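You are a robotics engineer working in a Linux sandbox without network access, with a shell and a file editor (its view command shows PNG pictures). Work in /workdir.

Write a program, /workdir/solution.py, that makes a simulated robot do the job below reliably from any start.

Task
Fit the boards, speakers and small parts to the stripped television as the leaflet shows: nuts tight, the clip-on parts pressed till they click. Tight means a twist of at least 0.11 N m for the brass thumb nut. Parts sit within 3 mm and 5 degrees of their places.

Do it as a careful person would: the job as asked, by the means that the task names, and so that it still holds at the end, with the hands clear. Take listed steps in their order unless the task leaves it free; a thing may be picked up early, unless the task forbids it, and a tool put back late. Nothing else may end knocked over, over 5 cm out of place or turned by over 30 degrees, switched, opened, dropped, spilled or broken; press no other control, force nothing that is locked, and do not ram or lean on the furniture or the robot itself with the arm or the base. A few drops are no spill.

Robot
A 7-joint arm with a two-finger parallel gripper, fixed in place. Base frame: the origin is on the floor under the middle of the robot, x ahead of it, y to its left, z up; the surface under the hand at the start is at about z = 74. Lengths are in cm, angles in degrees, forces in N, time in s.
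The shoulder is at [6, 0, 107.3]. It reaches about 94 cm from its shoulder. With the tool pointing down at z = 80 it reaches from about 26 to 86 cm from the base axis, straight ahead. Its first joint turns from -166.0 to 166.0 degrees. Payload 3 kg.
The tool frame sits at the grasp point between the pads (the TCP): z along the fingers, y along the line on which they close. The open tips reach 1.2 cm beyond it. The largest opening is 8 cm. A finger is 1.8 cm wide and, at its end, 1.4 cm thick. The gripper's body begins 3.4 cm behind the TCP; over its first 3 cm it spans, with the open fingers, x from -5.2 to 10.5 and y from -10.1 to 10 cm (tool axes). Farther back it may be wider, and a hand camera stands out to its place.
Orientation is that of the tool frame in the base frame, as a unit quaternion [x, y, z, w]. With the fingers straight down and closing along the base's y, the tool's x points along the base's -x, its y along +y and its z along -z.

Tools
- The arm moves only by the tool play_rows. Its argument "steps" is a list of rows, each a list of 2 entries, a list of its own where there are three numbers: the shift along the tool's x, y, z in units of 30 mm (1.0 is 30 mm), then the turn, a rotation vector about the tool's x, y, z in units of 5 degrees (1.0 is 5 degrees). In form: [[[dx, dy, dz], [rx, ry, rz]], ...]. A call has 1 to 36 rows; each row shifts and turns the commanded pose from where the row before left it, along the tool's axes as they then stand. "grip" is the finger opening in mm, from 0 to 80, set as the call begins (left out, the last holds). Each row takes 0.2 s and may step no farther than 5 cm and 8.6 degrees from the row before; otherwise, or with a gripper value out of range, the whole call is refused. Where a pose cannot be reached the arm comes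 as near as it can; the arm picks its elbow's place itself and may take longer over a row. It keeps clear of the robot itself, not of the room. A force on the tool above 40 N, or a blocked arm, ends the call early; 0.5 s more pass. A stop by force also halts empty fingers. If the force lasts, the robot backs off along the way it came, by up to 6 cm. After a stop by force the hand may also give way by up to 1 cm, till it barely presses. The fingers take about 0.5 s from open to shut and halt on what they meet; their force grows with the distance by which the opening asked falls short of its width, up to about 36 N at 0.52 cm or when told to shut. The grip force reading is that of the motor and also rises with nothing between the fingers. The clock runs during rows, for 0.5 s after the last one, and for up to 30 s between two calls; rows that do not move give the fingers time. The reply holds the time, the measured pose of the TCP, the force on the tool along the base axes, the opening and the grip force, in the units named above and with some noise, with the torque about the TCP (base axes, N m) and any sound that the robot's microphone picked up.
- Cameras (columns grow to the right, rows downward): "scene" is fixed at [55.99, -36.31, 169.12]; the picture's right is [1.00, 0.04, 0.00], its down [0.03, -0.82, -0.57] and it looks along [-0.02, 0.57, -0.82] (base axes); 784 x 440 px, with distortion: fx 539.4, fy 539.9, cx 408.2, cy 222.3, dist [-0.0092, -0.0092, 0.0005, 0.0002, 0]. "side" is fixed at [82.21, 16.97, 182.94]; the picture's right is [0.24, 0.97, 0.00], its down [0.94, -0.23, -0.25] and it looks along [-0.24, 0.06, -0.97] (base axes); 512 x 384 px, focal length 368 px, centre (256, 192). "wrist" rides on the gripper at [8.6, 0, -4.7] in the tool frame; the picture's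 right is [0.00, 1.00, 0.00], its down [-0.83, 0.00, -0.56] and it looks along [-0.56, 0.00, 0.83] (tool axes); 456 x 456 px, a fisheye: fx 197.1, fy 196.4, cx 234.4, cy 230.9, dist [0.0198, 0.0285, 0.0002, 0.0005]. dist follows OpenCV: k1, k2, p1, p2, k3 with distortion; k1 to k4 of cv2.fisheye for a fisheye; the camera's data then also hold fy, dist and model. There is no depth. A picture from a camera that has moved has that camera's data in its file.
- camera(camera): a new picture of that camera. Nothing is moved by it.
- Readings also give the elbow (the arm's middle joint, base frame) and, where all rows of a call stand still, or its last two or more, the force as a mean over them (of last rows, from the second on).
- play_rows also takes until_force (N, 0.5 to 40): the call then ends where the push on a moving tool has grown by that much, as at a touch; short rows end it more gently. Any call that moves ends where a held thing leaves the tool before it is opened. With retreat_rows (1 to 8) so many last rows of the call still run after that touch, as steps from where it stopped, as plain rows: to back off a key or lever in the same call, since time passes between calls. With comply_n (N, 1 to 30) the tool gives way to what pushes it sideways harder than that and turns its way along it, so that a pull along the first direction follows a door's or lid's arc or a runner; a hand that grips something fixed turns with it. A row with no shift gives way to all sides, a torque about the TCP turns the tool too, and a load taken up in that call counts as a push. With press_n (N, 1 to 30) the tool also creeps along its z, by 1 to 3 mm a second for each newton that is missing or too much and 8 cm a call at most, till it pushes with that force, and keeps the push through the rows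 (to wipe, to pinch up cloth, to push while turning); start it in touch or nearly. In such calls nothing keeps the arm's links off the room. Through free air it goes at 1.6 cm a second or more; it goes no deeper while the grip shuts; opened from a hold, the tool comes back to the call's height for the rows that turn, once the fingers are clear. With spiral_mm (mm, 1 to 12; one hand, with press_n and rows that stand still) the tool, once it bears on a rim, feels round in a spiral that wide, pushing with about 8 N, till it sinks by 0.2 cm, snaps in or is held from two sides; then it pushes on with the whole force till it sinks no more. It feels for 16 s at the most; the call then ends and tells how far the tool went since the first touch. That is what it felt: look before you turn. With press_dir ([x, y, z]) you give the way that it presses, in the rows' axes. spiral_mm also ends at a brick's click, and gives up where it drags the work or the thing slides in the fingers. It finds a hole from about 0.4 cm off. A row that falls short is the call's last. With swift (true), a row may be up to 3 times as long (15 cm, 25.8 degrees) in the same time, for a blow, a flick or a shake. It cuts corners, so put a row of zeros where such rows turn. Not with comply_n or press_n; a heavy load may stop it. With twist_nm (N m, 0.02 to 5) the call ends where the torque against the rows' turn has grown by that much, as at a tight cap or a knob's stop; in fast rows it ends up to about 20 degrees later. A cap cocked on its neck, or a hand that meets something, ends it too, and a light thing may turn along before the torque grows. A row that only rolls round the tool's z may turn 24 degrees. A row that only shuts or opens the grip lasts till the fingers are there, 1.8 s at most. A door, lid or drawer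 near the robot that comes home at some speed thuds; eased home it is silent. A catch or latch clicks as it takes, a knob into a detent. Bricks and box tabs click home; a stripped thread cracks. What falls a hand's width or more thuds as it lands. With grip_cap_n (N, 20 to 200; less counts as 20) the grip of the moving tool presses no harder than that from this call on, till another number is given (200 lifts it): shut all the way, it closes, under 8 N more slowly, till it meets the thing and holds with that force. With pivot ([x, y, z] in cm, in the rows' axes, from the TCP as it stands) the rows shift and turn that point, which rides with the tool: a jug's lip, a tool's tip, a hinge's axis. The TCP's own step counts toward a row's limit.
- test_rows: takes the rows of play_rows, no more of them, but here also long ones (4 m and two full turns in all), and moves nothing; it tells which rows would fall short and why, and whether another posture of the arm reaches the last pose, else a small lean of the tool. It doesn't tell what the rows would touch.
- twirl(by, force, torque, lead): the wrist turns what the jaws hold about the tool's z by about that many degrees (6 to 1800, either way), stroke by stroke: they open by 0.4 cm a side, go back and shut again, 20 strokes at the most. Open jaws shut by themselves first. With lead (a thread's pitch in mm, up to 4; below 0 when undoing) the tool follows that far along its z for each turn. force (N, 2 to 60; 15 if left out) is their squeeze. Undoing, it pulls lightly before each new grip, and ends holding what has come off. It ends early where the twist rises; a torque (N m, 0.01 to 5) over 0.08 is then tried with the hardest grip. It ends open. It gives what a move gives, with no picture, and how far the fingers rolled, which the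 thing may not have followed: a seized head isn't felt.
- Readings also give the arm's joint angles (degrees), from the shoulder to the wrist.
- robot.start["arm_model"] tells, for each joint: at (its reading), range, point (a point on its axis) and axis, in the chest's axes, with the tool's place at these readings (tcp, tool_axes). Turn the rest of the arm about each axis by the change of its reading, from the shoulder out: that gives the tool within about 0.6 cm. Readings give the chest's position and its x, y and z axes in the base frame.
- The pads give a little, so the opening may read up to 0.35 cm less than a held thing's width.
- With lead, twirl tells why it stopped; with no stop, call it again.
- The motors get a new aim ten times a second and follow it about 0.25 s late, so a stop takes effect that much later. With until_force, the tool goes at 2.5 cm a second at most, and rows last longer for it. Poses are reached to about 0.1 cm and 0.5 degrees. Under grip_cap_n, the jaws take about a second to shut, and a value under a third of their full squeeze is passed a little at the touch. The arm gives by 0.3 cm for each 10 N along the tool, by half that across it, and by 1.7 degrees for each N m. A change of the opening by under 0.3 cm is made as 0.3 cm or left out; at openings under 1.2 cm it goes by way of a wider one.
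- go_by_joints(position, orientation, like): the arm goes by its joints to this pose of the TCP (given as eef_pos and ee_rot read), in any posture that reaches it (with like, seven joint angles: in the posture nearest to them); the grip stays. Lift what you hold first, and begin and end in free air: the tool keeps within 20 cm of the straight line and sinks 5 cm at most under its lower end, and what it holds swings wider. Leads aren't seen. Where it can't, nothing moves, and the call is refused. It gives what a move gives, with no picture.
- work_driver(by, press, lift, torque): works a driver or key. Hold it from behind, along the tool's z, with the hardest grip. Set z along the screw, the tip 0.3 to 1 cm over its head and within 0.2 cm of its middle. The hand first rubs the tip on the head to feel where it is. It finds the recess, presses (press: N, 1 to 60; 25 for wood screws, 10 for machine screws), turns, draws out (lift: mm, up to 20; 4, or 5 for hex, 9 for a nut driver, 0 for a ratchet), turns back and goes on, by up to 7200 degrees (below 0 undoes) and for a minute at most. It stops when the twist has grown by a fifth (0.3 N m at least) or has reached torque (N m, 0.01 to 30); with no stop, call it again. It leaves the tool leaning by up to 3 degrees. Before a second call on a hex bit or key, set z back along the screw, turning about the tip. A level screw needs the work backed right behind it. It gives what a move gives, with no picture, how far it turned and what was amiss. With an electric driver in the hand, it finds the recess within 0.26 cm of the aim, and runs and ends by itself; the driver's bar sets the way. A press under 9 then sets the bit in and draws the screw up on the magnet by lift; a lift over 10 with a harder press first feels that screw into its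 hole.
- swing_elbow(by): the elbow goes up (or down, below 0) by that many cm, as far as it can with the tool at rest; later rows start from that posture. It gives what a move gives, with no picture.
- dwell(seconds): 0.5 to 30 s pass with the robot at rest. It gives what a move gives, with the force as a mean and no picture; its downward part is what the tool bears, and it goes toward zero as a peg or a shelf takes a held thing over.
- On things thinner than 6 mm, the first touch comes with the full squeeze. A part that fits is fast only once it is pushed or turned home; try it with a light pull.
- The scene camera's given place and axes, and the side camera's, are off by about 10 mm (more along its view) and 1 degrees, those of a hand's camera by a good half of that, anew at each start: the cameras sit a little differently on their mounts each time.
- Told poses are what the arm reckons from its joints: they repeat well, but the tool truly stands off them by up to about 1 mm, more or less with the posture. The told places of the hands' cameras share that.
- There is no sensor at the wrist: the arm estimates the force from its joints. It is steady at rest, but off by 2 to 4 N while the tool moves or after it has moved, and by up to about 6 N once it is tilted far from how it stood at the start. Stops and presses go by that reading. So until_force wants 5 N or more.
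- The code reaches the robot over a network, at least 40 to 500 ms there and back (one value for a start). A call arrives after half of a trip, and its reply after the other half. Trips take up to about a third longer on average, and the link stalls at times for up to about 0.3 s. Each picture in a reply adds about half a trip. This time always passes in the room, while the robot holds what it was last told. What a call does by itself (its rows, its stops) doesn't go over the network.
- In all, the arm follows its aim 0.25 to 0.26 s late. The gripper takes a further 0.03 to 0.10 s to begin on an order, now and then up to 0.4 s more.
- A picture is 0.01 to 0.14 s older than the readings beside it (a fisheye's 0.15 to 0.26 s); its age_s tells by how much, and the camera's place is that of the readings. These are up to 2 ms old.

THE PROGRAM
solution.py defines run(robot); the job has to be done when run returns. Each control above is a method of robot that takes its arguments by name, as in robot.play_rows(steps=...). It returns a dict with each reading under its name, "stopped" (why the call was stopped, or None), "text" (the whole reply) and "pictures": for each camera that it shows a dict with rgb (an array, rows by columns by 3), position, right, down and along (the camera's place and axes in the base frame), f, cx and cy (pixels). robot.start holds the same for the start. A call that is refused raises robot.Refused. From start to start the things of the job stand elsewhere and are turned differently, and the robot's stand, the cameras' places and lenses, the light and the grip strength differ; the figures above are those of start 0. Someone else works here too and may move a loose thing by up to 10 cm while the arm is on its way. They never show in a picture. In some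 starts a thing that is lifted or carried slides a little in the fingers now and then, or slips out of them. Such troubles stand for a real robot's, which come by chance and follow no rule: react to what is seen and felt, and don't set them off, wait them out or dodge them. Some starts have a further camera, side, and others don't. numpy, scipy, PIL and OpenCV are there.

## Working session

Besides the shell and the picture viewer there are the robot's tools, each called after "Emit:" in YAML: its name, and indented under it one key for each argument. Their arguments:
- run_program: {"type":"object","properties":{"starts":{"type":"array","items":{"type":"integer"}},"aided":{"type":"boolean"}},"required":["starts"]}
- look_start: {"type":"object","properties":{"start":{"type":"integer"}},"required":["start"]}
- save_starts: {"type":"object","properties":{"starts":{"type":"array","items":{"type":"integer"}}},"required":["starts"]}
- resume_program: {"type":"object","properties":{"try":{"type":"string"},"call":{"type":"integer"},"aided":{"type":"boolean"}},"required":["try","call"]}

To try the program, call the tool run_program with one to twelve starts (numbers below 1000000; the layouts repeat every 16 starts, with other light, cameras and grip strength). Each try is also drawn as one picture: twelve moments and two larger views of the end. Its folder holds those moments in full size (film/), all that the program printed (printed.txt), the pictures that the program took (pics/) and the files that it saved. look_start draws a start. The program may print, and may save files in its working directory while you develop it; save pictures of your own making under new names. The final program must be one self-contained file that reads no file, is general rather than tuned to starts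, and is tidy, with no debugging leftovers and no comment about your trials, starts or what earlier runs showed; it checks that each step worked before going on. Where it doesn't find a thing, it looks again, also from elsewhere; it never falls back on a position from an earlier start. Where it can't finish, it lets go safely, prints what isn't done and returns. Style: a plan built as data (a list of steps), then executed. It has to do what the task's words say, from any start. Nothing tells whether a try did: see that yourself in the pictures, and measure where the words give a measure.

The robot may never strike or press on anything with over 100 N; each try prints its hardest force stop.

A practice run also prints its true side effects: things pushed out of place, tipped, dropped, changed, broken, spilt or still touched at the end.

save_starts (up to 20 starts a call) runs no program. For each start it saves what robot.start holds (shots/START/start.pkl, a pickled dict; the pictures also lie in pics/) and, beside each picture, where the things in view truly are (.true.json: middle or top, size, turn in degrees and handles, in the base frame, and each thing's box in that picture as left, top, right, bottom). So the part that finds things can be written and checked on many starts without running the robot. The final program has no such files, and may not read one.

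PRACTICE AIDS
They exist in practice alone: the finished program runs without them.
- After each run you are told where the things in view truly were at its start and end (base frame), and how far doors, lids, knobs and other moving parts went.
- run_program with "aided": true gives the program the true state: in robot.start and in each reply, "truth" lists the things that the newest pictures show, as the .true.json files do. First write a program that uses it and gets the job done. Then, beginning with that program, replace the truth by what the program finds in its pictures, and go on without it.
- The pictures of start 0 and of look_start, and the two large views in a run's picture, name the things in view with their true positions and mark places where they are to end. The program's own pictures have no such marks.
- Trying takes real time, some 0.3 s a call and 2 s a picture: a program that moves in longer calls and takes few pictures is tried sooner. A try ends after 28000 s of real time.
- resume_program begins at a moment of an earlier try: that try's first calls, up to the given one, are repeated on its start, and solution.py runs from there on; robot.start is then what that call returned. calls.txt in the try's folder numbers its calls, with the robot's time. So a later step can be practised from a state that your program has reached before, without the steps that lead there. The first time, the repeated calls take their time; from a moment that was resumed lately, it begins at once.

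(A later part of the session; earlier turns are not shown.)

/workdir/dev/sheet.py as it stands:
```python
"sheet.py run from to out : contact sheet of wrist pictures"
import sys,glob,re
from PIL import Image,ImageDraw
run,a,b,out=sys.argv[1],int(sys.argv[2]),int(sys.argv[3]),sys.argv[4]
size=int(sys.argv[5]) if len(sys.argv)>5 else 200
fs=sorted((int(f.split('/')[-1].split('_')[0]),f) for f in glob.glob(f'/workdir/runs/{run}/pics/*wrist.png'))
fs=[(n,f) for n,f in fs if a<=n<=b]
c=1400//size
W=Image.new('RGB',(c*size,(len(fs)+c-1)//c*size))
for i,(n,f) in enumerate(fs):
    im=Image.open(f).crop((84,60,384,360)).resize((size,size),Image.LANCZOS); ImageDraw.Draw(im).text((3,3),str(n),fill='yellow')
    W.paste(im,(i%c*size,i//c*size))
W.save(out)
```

View /workdir/runs/034_start214/film.png

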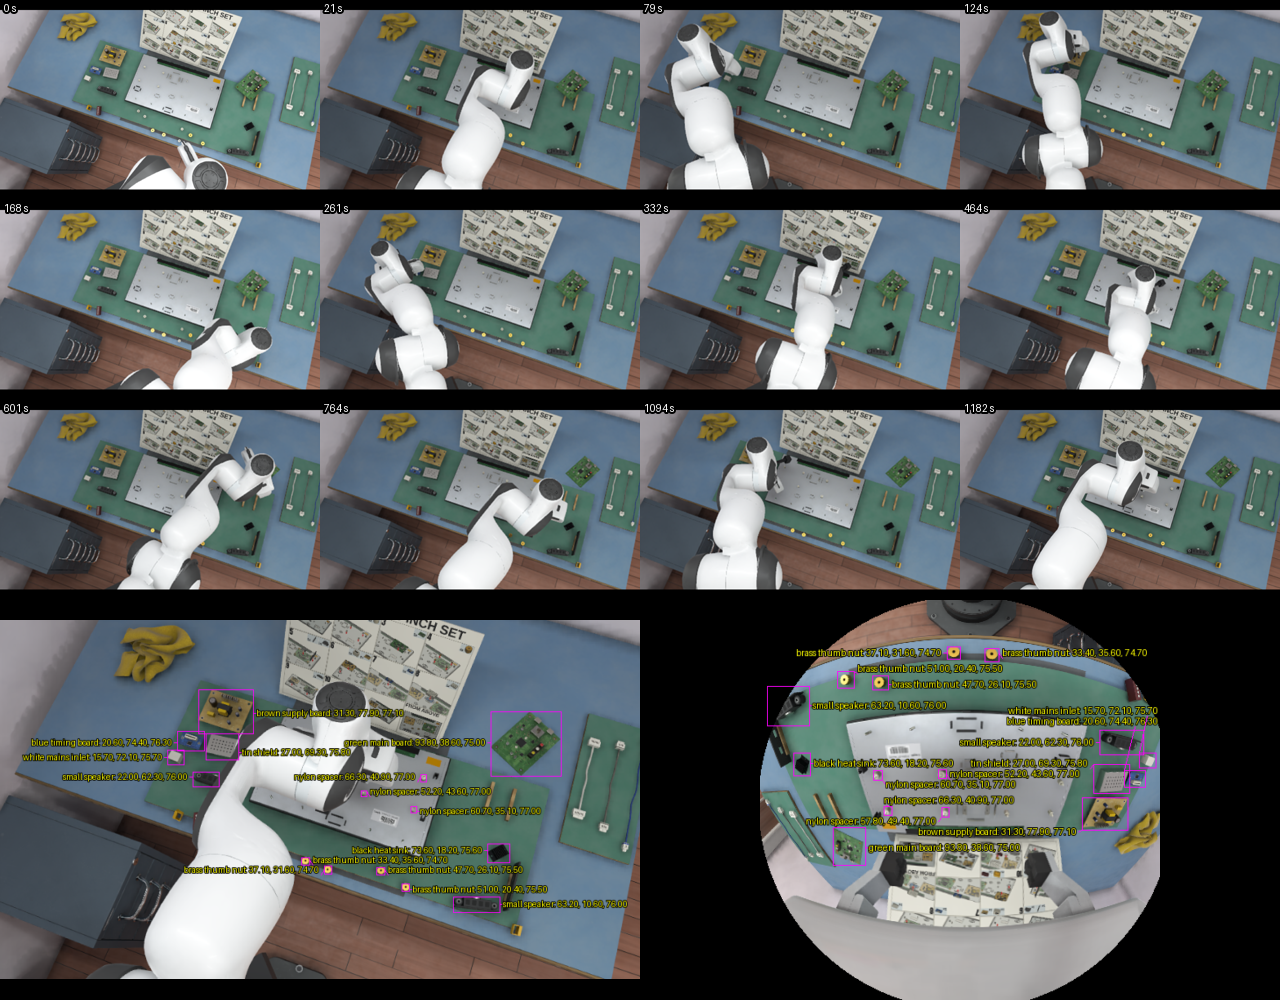

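View /workdir/v/s214.png

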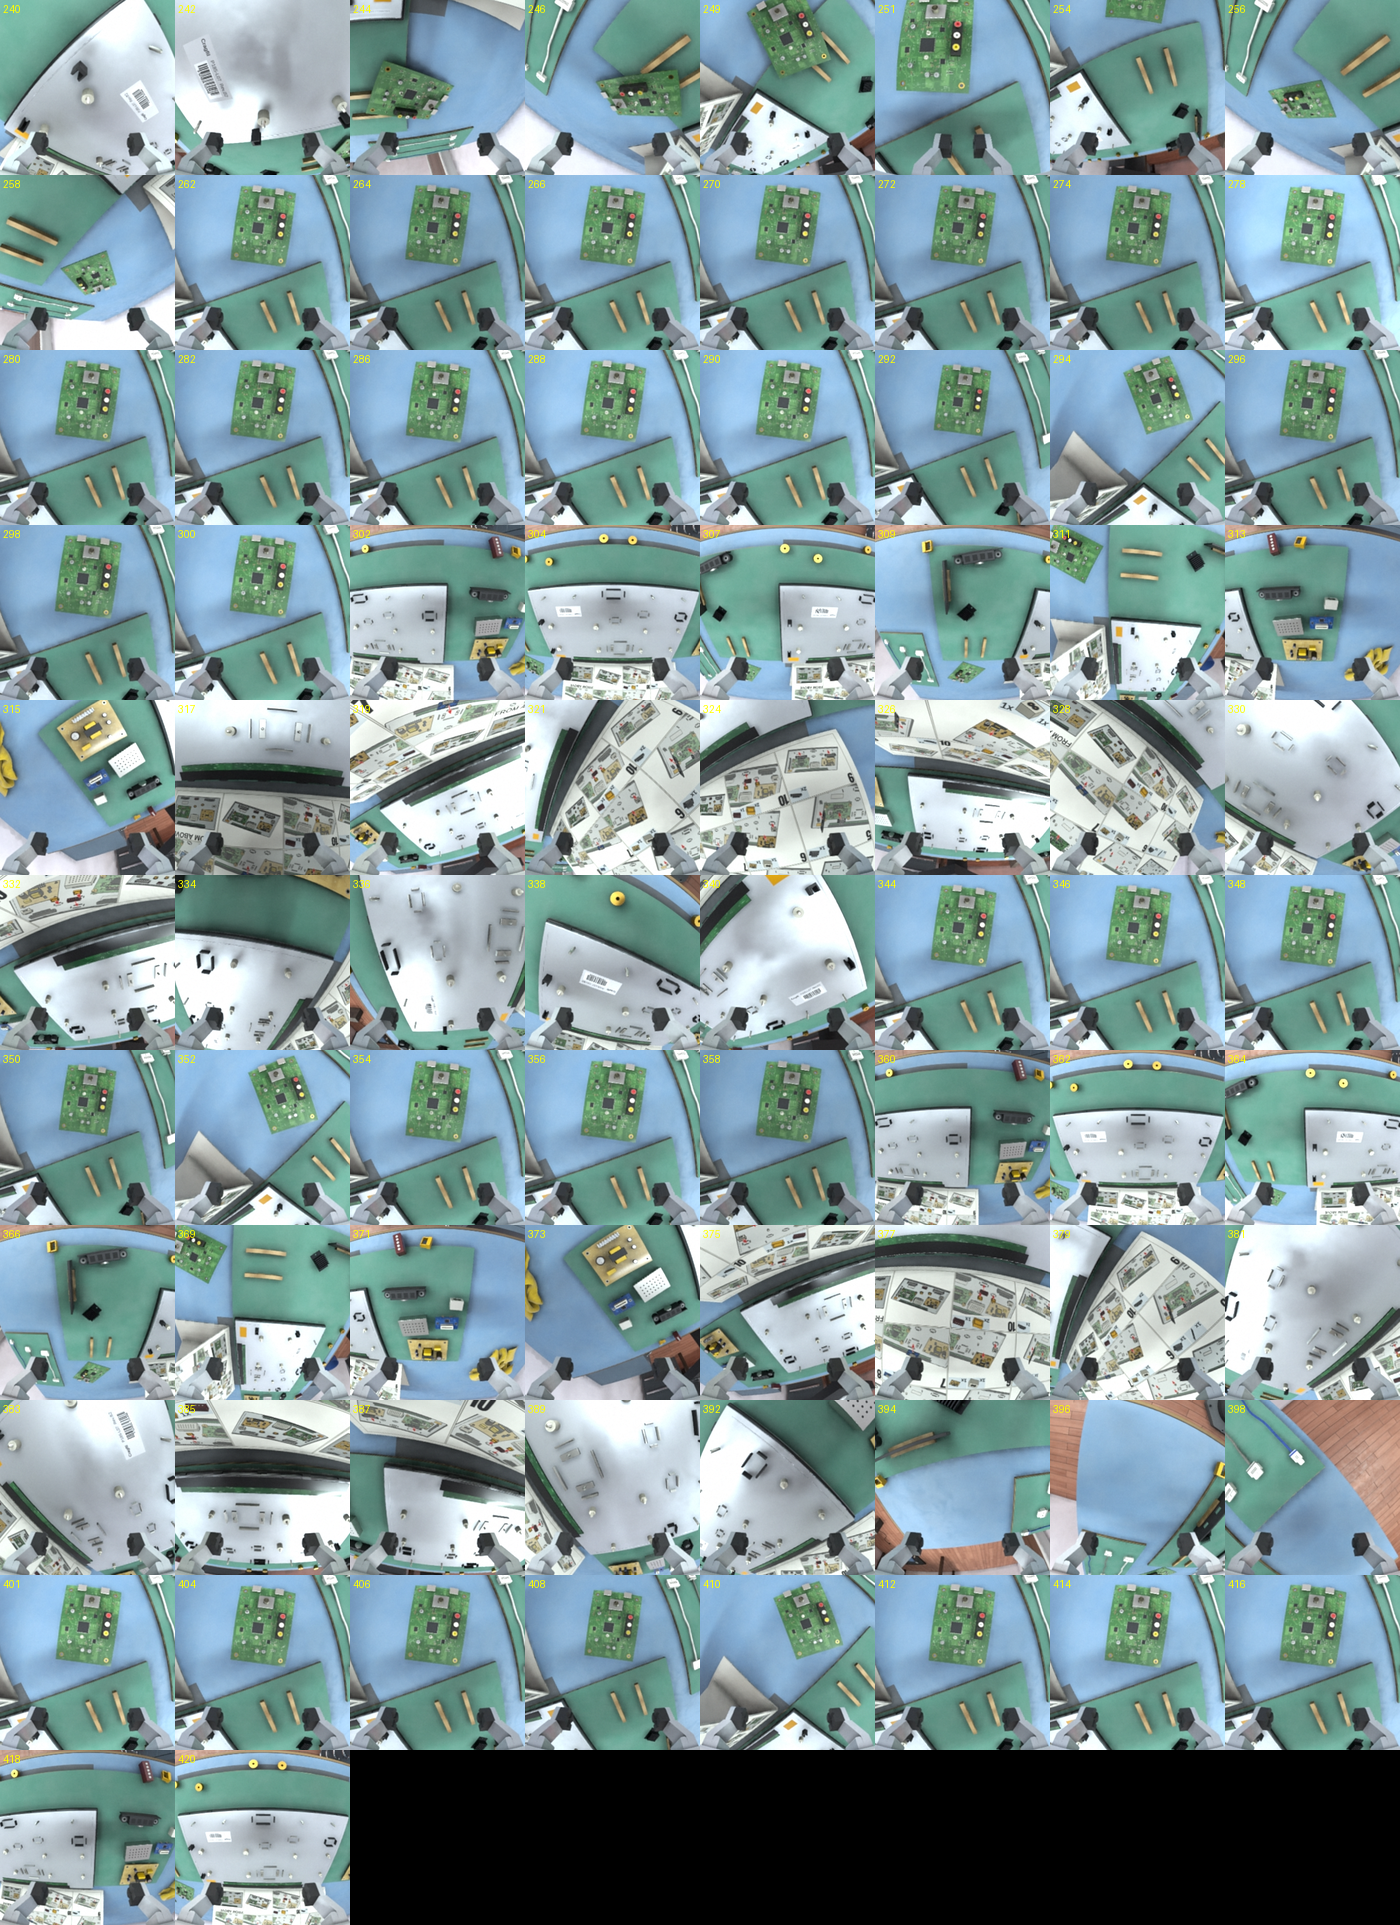

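```bash
cd /workdir; grep twirl runs/034_start212/calls.txt | tail -2;  ls runs/034_start212/pics | sed 's/_.*//' | sort -n | uniq | tr '\n' ' '; python dev/sheet.py 034_start212 700 1010 v/s212.png 175; sed -n 854,1003p solution.py
```

```text
580 1579.6 s twirl
588 1598.8 s twirl
000 001 002 004 007 009 012 014 017 019 022 024 027 029 038 040 043 045 048 050 053 056 058 061 063 066 068 071 073 076 079 081 083 086 088 090 093 095 097 100 102 104 107 109 111 114 116 118 121 123 125 128 135 146 149 151 153 155 158 165 176 178 181 183 185 187 202 205 207 209 217 227 229 232 234 236 238 253 255 258 260 267 278 280 282 284 286 288 303 305 308 310 317 319 321 323 326 328 330 345 347 349 351 358 369 371 373 375 377 379 388 405 414 422 430 434 437 439 441 443 445 453 471 480 488 492 494 496 498 500 502 511 528 536 545 549 551 553 555 557 559 573 576 578 580 595 597 599 601 609 626 635 644 648 650 652 654 656 658 665 676 678 680 682 684 686 694 705 707 709 711 713 715 721 723 725 727 729 731 733 748 750 752 754 760 762 764 766 768 770 772 788 790 792 794 800 802 804 806 812 814 816 818 820 822 824 826 828 830 832 834 836 839 841 843 845 847 849 851 853 855 861 863 865 867 869 871 873 875 877 879 881 883 885 887 889 891 894 896 898 900 902 904 906 908 910 912 914 916 918 920 922 924 926 928 930 932 934 950 952 954 956 958 960 962 964 966 968 970 972 974 976 978 980 982 984 986 988 990 992 994 996 998 1000 1002 1004 1007 1009 1011 1013 1015 1017 1019 1033 1035 1037 1039 1041 1043 1045 1047 1049 1051 1053 1055 1057 1059 1061 1063 1065 1067 1069 1072 1074 1076 1078 1080 1082 1084 1086 1088 1090 1092 1094 1096 1102 1104 1106 1108 1110 1112 1114 1116 1118 1120 1122 1124 1126 1128 1130 1132 1134 1136 1139 1141 1143 1145 1147 1149 1151 1153 1155 1157 1159 1161 1163 1165 1171 1173 1175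 1177 1179 1181 1183 1185 1187 1189 1191 1193 1195 1197 1199 1201 1204 1206 1208 1210 1212 1214 1216 1218 1220 1222 1224 1226 1228 1230 1236 1238 1240 1242 1244 1246 1248 1250 1252 1254 1256 1258 1260 1262 1264 1266 1268 1270 1272 1275 1277 1279 1281 1283 1285 1287 1289 1291 1293 1295 1297 1299 1306 1319 1321 1323 1325 1327 1329 1336 1348 1350 1352 1355 1357 1359 1366 1376 1378 1380 1382 1384 1386 1388 1390 1392 1394 1396 1403 1415 1417 1419 1421 1423 1425 1432 1445 1447 1449 1451 1453 1455 1464 1466 1468 1470 1478 1490 1492 1494 1496 1498 1500 1514 1516 1518 1520 1535 1537 1539 1541 1548 1559 1561 1563 1565 1567 1569 1571 1573 1587 1589 1591 1593 1600 1603 1612 1614 1617 1619 1626 1637 1639 1641 1643 1645 1647 1650 1652 1659 1669 1671 1673 # ---------------------------------------------------------------- the parts

UPRIGHT, FLIPPED, ON_END = np.eye(3), turn(X, 180), turn(Y, 90)
ON_FRONT, ON_BACK = turn(X, 90), turn(X, -90)


class Pinch:
    """A box within a part whose two faces across one axis the pads can take; a higher cost makes it a later choice."""

    def __init__(self, axis, xs, ys, zs, cost=0):
        ends = np.array([xs, ys, zs], float)
        self.axis, self.mid, self.cost = np.array(axis), ends.mean(1), cost
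        size = ends[:, 1] - ends[:, 0]
        self.width = size @ self.axis
        first, second = np.diag(size)[self.axis == 0]
        ticks = np.linspace(-0.47, 0.47, 16)
        self.face = (ticks[:, None, None] * first + ticks[None, :, None] * second).reshape(-1, 3)
        self.area = size.prod() / self.width


def pinches(axes, xs, ys, zs, cost=0):
    return [Pinch(axis, xs, ys, zs, cost + 0.1 * k) for k, axis in enumerate(axes)]


class Kind:
    """A sort of part, in a frame under its middle that stands as the chassis's does once it is fitted.

    `rests` are the ways it can lie; it looks the same after each 1/`folds` of a turn (0: any turn).
    A pose that scores more than `sure` ends a search for it.
    """

    def __init__(self, name, pieces, rests, folds, pinches=(), sure=0.9):
        self.name, self.solid, self.rests, self.folds = name, Solid(pieces), rests, folds
        self.pinches, self.sure = pinches, sure

    def aspects(self):
        return Aspects(self.solid)

    def skin(self):
        """Points all over its surface."""
        inner = self.aspects.stuff[:, :3] < RIM
        return self.aspects.points[:, :3][inner] + self.solid.centre

    def twins(self, T):
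        """The poses in which it looks the same as in T."""
        if not self.folds:
            level = np.cross(T[:3, 2], Z) if abs(T[2, 2]) < 0.9 else np.cross(T[:3, 2], X)
            T = pose(T[:3, 3], np.array([np.cross(unit(level), T[:3, 2]), unit(level), T[:3, 2]]).T)
        count = self.folds or (24 if abs(T[2, 2]) > 0.9 else 1)
        poses = [T @ pose(axes=turn(Z, 360 * k / count)) for k in range(count)]
        if FLIPPED is not self.rests[-1] and not self.folds:
            poses += [P @ pose(2 * self.solid.centre, FLIPPED) for P in poses]
            poses = [P for P in poses if P[2, 2] > -0.5]
        return poses

    def apart(self, A, B):
        """Distance between the middles and angle (degrees) of two poses, as far as they differ for this kind."""
        distance = np.linalg.norm(apply(A, self.solid.centre) - apply(B, self.solid.centre))
        return distance, min(gap(T, B)[1] if self.folds else angle(T[:3, 2], B[:3, 2]) for T in self.twins(A))


def dot(stuff, x, y, diameter, z):
    return post(stuff, x, y, diameter, (z - 0.02, z + 0.004))


def holes(places, z, diameter=0.37):
    return [dot("hole", x, y, diameter, z) for x, y in places]


SPACER = Kind(
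    "nylon spacer", [post("white", 0, 0, 1.2, (0, 1.2)), post("hole", 0, 0, 0.42, (-0.004, 1.204))],
    [UPRIGHT, ON_END], 0,
    pinches([Y], (-0.2, 0.2), (-0.6, 0.6), (0, 1.2)) + pinches([Z], (-0.45, 0.45), (-0.45, 0.45), (0, 1.2)))
NUT = Kind(
    "thumb nut",
    [post("brass", 0, 0, 1.62, (0.4, 1.4)), post("brass", 0, 0, 1.1, (0, 0.4)),
     post("hole", 0, 0, 0.42, (-0.004, 1.404))],
    [UPRIGHT, ON_END, FLIPPED], 0,
    pinches([Y], (-0.2, 0.2), (-0.81, 0.81), (0.75, 1.4)) + pinches([Y], (-0.2, 0.2), (-0.81, 0.81), (0.4, 1.4), 0.3)
    + pinches([Z], (-0.45, 0.45), (-0.45, 0.45), (0, 1.4)), sure=0.6)
MAIN_BOARD = Kind(
    "main board",
    [block("green", 0, 0, 14, 10, (0, 0.16)), block("charcoal", -0.8, 0.8, 1.9, 1.9, (0.16, 0.27)),
     block("metal", 3.8, 0, 2.2, 2.6, (0.16, 1.1)), post("unknown", 3.8, 0, 0.88, (1.1, 1.86)),
     block("charcoal", 0, -3, 4.56, 1.26, (0.16, 1.1))]
    + [post("unknown", x, -3, 0.8, (1.1, 1.86)) for x in (-1.5, 0, 1.5)]
    + [block("metal", 6.4, 2 * s, 1.2, 1.5, (0.16, 0.68)) for s in BOTH]
    + [post("unknown", x, y, 0.65, (0.16, 0.71)) for x, y in ((-3.65, 2.8), (1.7, 3), (-5, 0.4), (-5, -0.8))]
    + [post("white", -0.8 + 1.7 * s, 0.8, 0.26, (0.16, 0.87)) for s in BOTH] + holes(corners(0, 0, 6, 4), 0.16),
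    [UPRIGHT], 1,
    pinches([Y], (-2.28, 2.28), (-3.63, -2.37), (0.16, 1.1)) + pinches([X], (2.7, 4.9), (-1.3, 1.3), (0.16, 1.1), 0.2)
    + pinches([Y], (2.7, 4.9), (-1.3, 1.3), (0.16, 1.1), 0.7)
    + pinches([X], (-2.28, 2.28), (-3.63, -2.37), (0.16, 1.1), 1))
SUPPLY_BOARD = Kind(
    "supply board",
    [block("tan", 0, 0, 11.2, 8.8, (0, 0.16)), block("charcoal", 0, 0, 3.16, 1.38, (0.16, 2.5)),
     block("yellow", 0, 0, 2.04, 2.66, (0.63, 2.35)), post("charcoal", -3.3, 0.8, 1.7, (0.16, 2.38)),
     dot("metal", -3.3, 0.8, 1.35, 2.38), block("yellow", -2.8, -2.2, 1.74, 0.76, (0.16, 1.4)),
     block("unknown", 0, 3.4, 4.2, 0.7, (0.16, 1.5))]
    + [post("unknown", x, y, 0.72, (0.16, 1.36)) for x, y in ((3.4, 1.4), (3.4, -0.2), (2.2, -2.8))]
    + holes(corners(0, 0, 4.8, 3.6), 0.16),
    [UPRIGHT], 1,
    pinches([Y], (-1.02, 1.02), (-1.33, 1.33), (0.63, 2.35))
    + pinches([Y], (-3.5, -3.1), (-0.05, 1.65), (0.3, 2.38), 1.5)
    + pinches([X], (-4.15, 1.58), (0.3, 1), (0.3, 2.38), 1.5))
TIMING_BOARD = Kind(
    "timing board",
    [block("blue", 0, 0, 5.6, 3.4, (0, 0.16)), block("white", 0, 0.6, 3, 0.9, (0.16, 1.06)),
     block("grey", 0, 0.6, 2.58, 0.24, (1.04, 1.064)), block("charcoal", 0, -0.8, 1, 0.8, (0.16, 0.23))]
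    + holes([(-2.2, 0), (2.2, 0)], 0.16, 0.32),
    [UPRIGHT], 1, pinches([Y, X], (-1.5, 1.5), (0.15, 1.05), (0.16, 1.06)))
SHIELD = Kind(
    "tin shield",
    [block("metal", 0, 0, 7, 4.8, (0, 1.98))]
    + holes(itertools.product(np.linspace(-2.4, 2.4, 7), np.linspace(-1.2, 1.2, 4)), 1.98, 0.25),
    [UPRIGHT], 2, pinches([Y, X], (-3.5, 3.5), (-2.4, 2.4), (0, 1.98)))
HEAT_SINK = Kind(
    "heat sink", [block("black", 0, 0, 4.2, 2.6, (0, 0.2)), block("black", 0, 0, 2.4, 2.6, (0.2, 1.6))],
    [UPRIGHT, ON_FRONT, FLIPPED], 2,
    pinches([Y, X], (-1.2, 1.2), (-1.3, 1.3), (0.2, 1.6)) + pinches([X], (-2.1, 2.1), (-1.3, 1.3), (0, 0.2), 0.5))
SPEAKER = Kind(
    "speaker",
    [box("charcoal", (-4.68, 4.68), (-1.2, -1), (0, 2.38)), box("charcoal", (-2.98, 2.98), (-1, 0.98), (0, 2.38)),
     boss("metal", 0, 1.2, 2, (0.98, 1.38))]
    + [post(stuff, x, 0, diameter, zs) for x in (-3.85, 3.85)
       for stuff, diameter, zs in (("charcoal", 1.68, (0, 1.5)), ("grey", 1.1, (1.5, 1.59)))]
    + holes([(-3.85, 0), (3.85, 0)], 1.59, 0.4),
    [UPRIGHT, ON_FRONT, ON_BACK, FLIPPED], 1,
    pinches([Y], (-0.8, 0.8), (-1.2, 1.38), (0.4, 2)) + pinches([Z, X], (-2.98, 2.98), (-1, 0.98), (0, 2.38), 0.2))
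INLET = Kind(
    "mains inlet", [block("white", 0, 0, 2.76, 1.74, (0.02, 2.18))] + holes([(-0.43, 0), (0.43, 0)], 2.18, 0.95),
    [UPRIGHT, ON_FRONT, ON_END, FLIPPED], 2, pinches([Y, X, Z], (-1.38, 1.38), (-0.87, 0.87), (0, 2.18)))
SADDLE = Kind(
    "cable saddle",
    [block("yellow", 0, 0, 2.18, 1.16, (0, 0.7)), block("yellow", 0, 0, 2.18, 0.8, (1.7, 1.9))]
    + [block("yellow", 0.99 * s, 0, 0.2, 0.8, (0.7, 1.7)) for s in BOTH],
    [UPRIGHT, ON_FRONT, ON_END, FLIPPED], 2,
    pinches([X, Z], (-1.09, 1.09), (-0.4, 0.4), (0, 1.9)) + pinches([Y], (-1.09, 1.09), (-0.58, 0.58), (0, 0.7), 0.5))
KEY_BLOCK = Kind(
    "key block",
    [block("red", 0, 0, 4.14, 1.52, (0, 1.8))] + [post("white", 0.7 * k, 0, 0.45, (1.8, 1.93)) for k in range(-2, 3)],
    [UPRIGHT, ON_FRONT, ON_END, FLIPPED], 2, pinches([Y, X], (-2.07, 2.07), (-0.76, 0.76), (0, 1.8)))
SOCKET_PLATE = Kind(
    "socket plate", [block("charcoal", 0, 0, 0.4, 11, (0, 3.4))],
    [UPRIGHT], 2, pinches([X], (-0.2, 0.2), (-5.5, 5.5), (0, 3.4)), sure=1.0)
LEAFLET = Kind("leaflet", [block("paper", 0, 0, 41.8, 30.6, (-0.2, 0))], [turn(X, 60.3)], 1)
```

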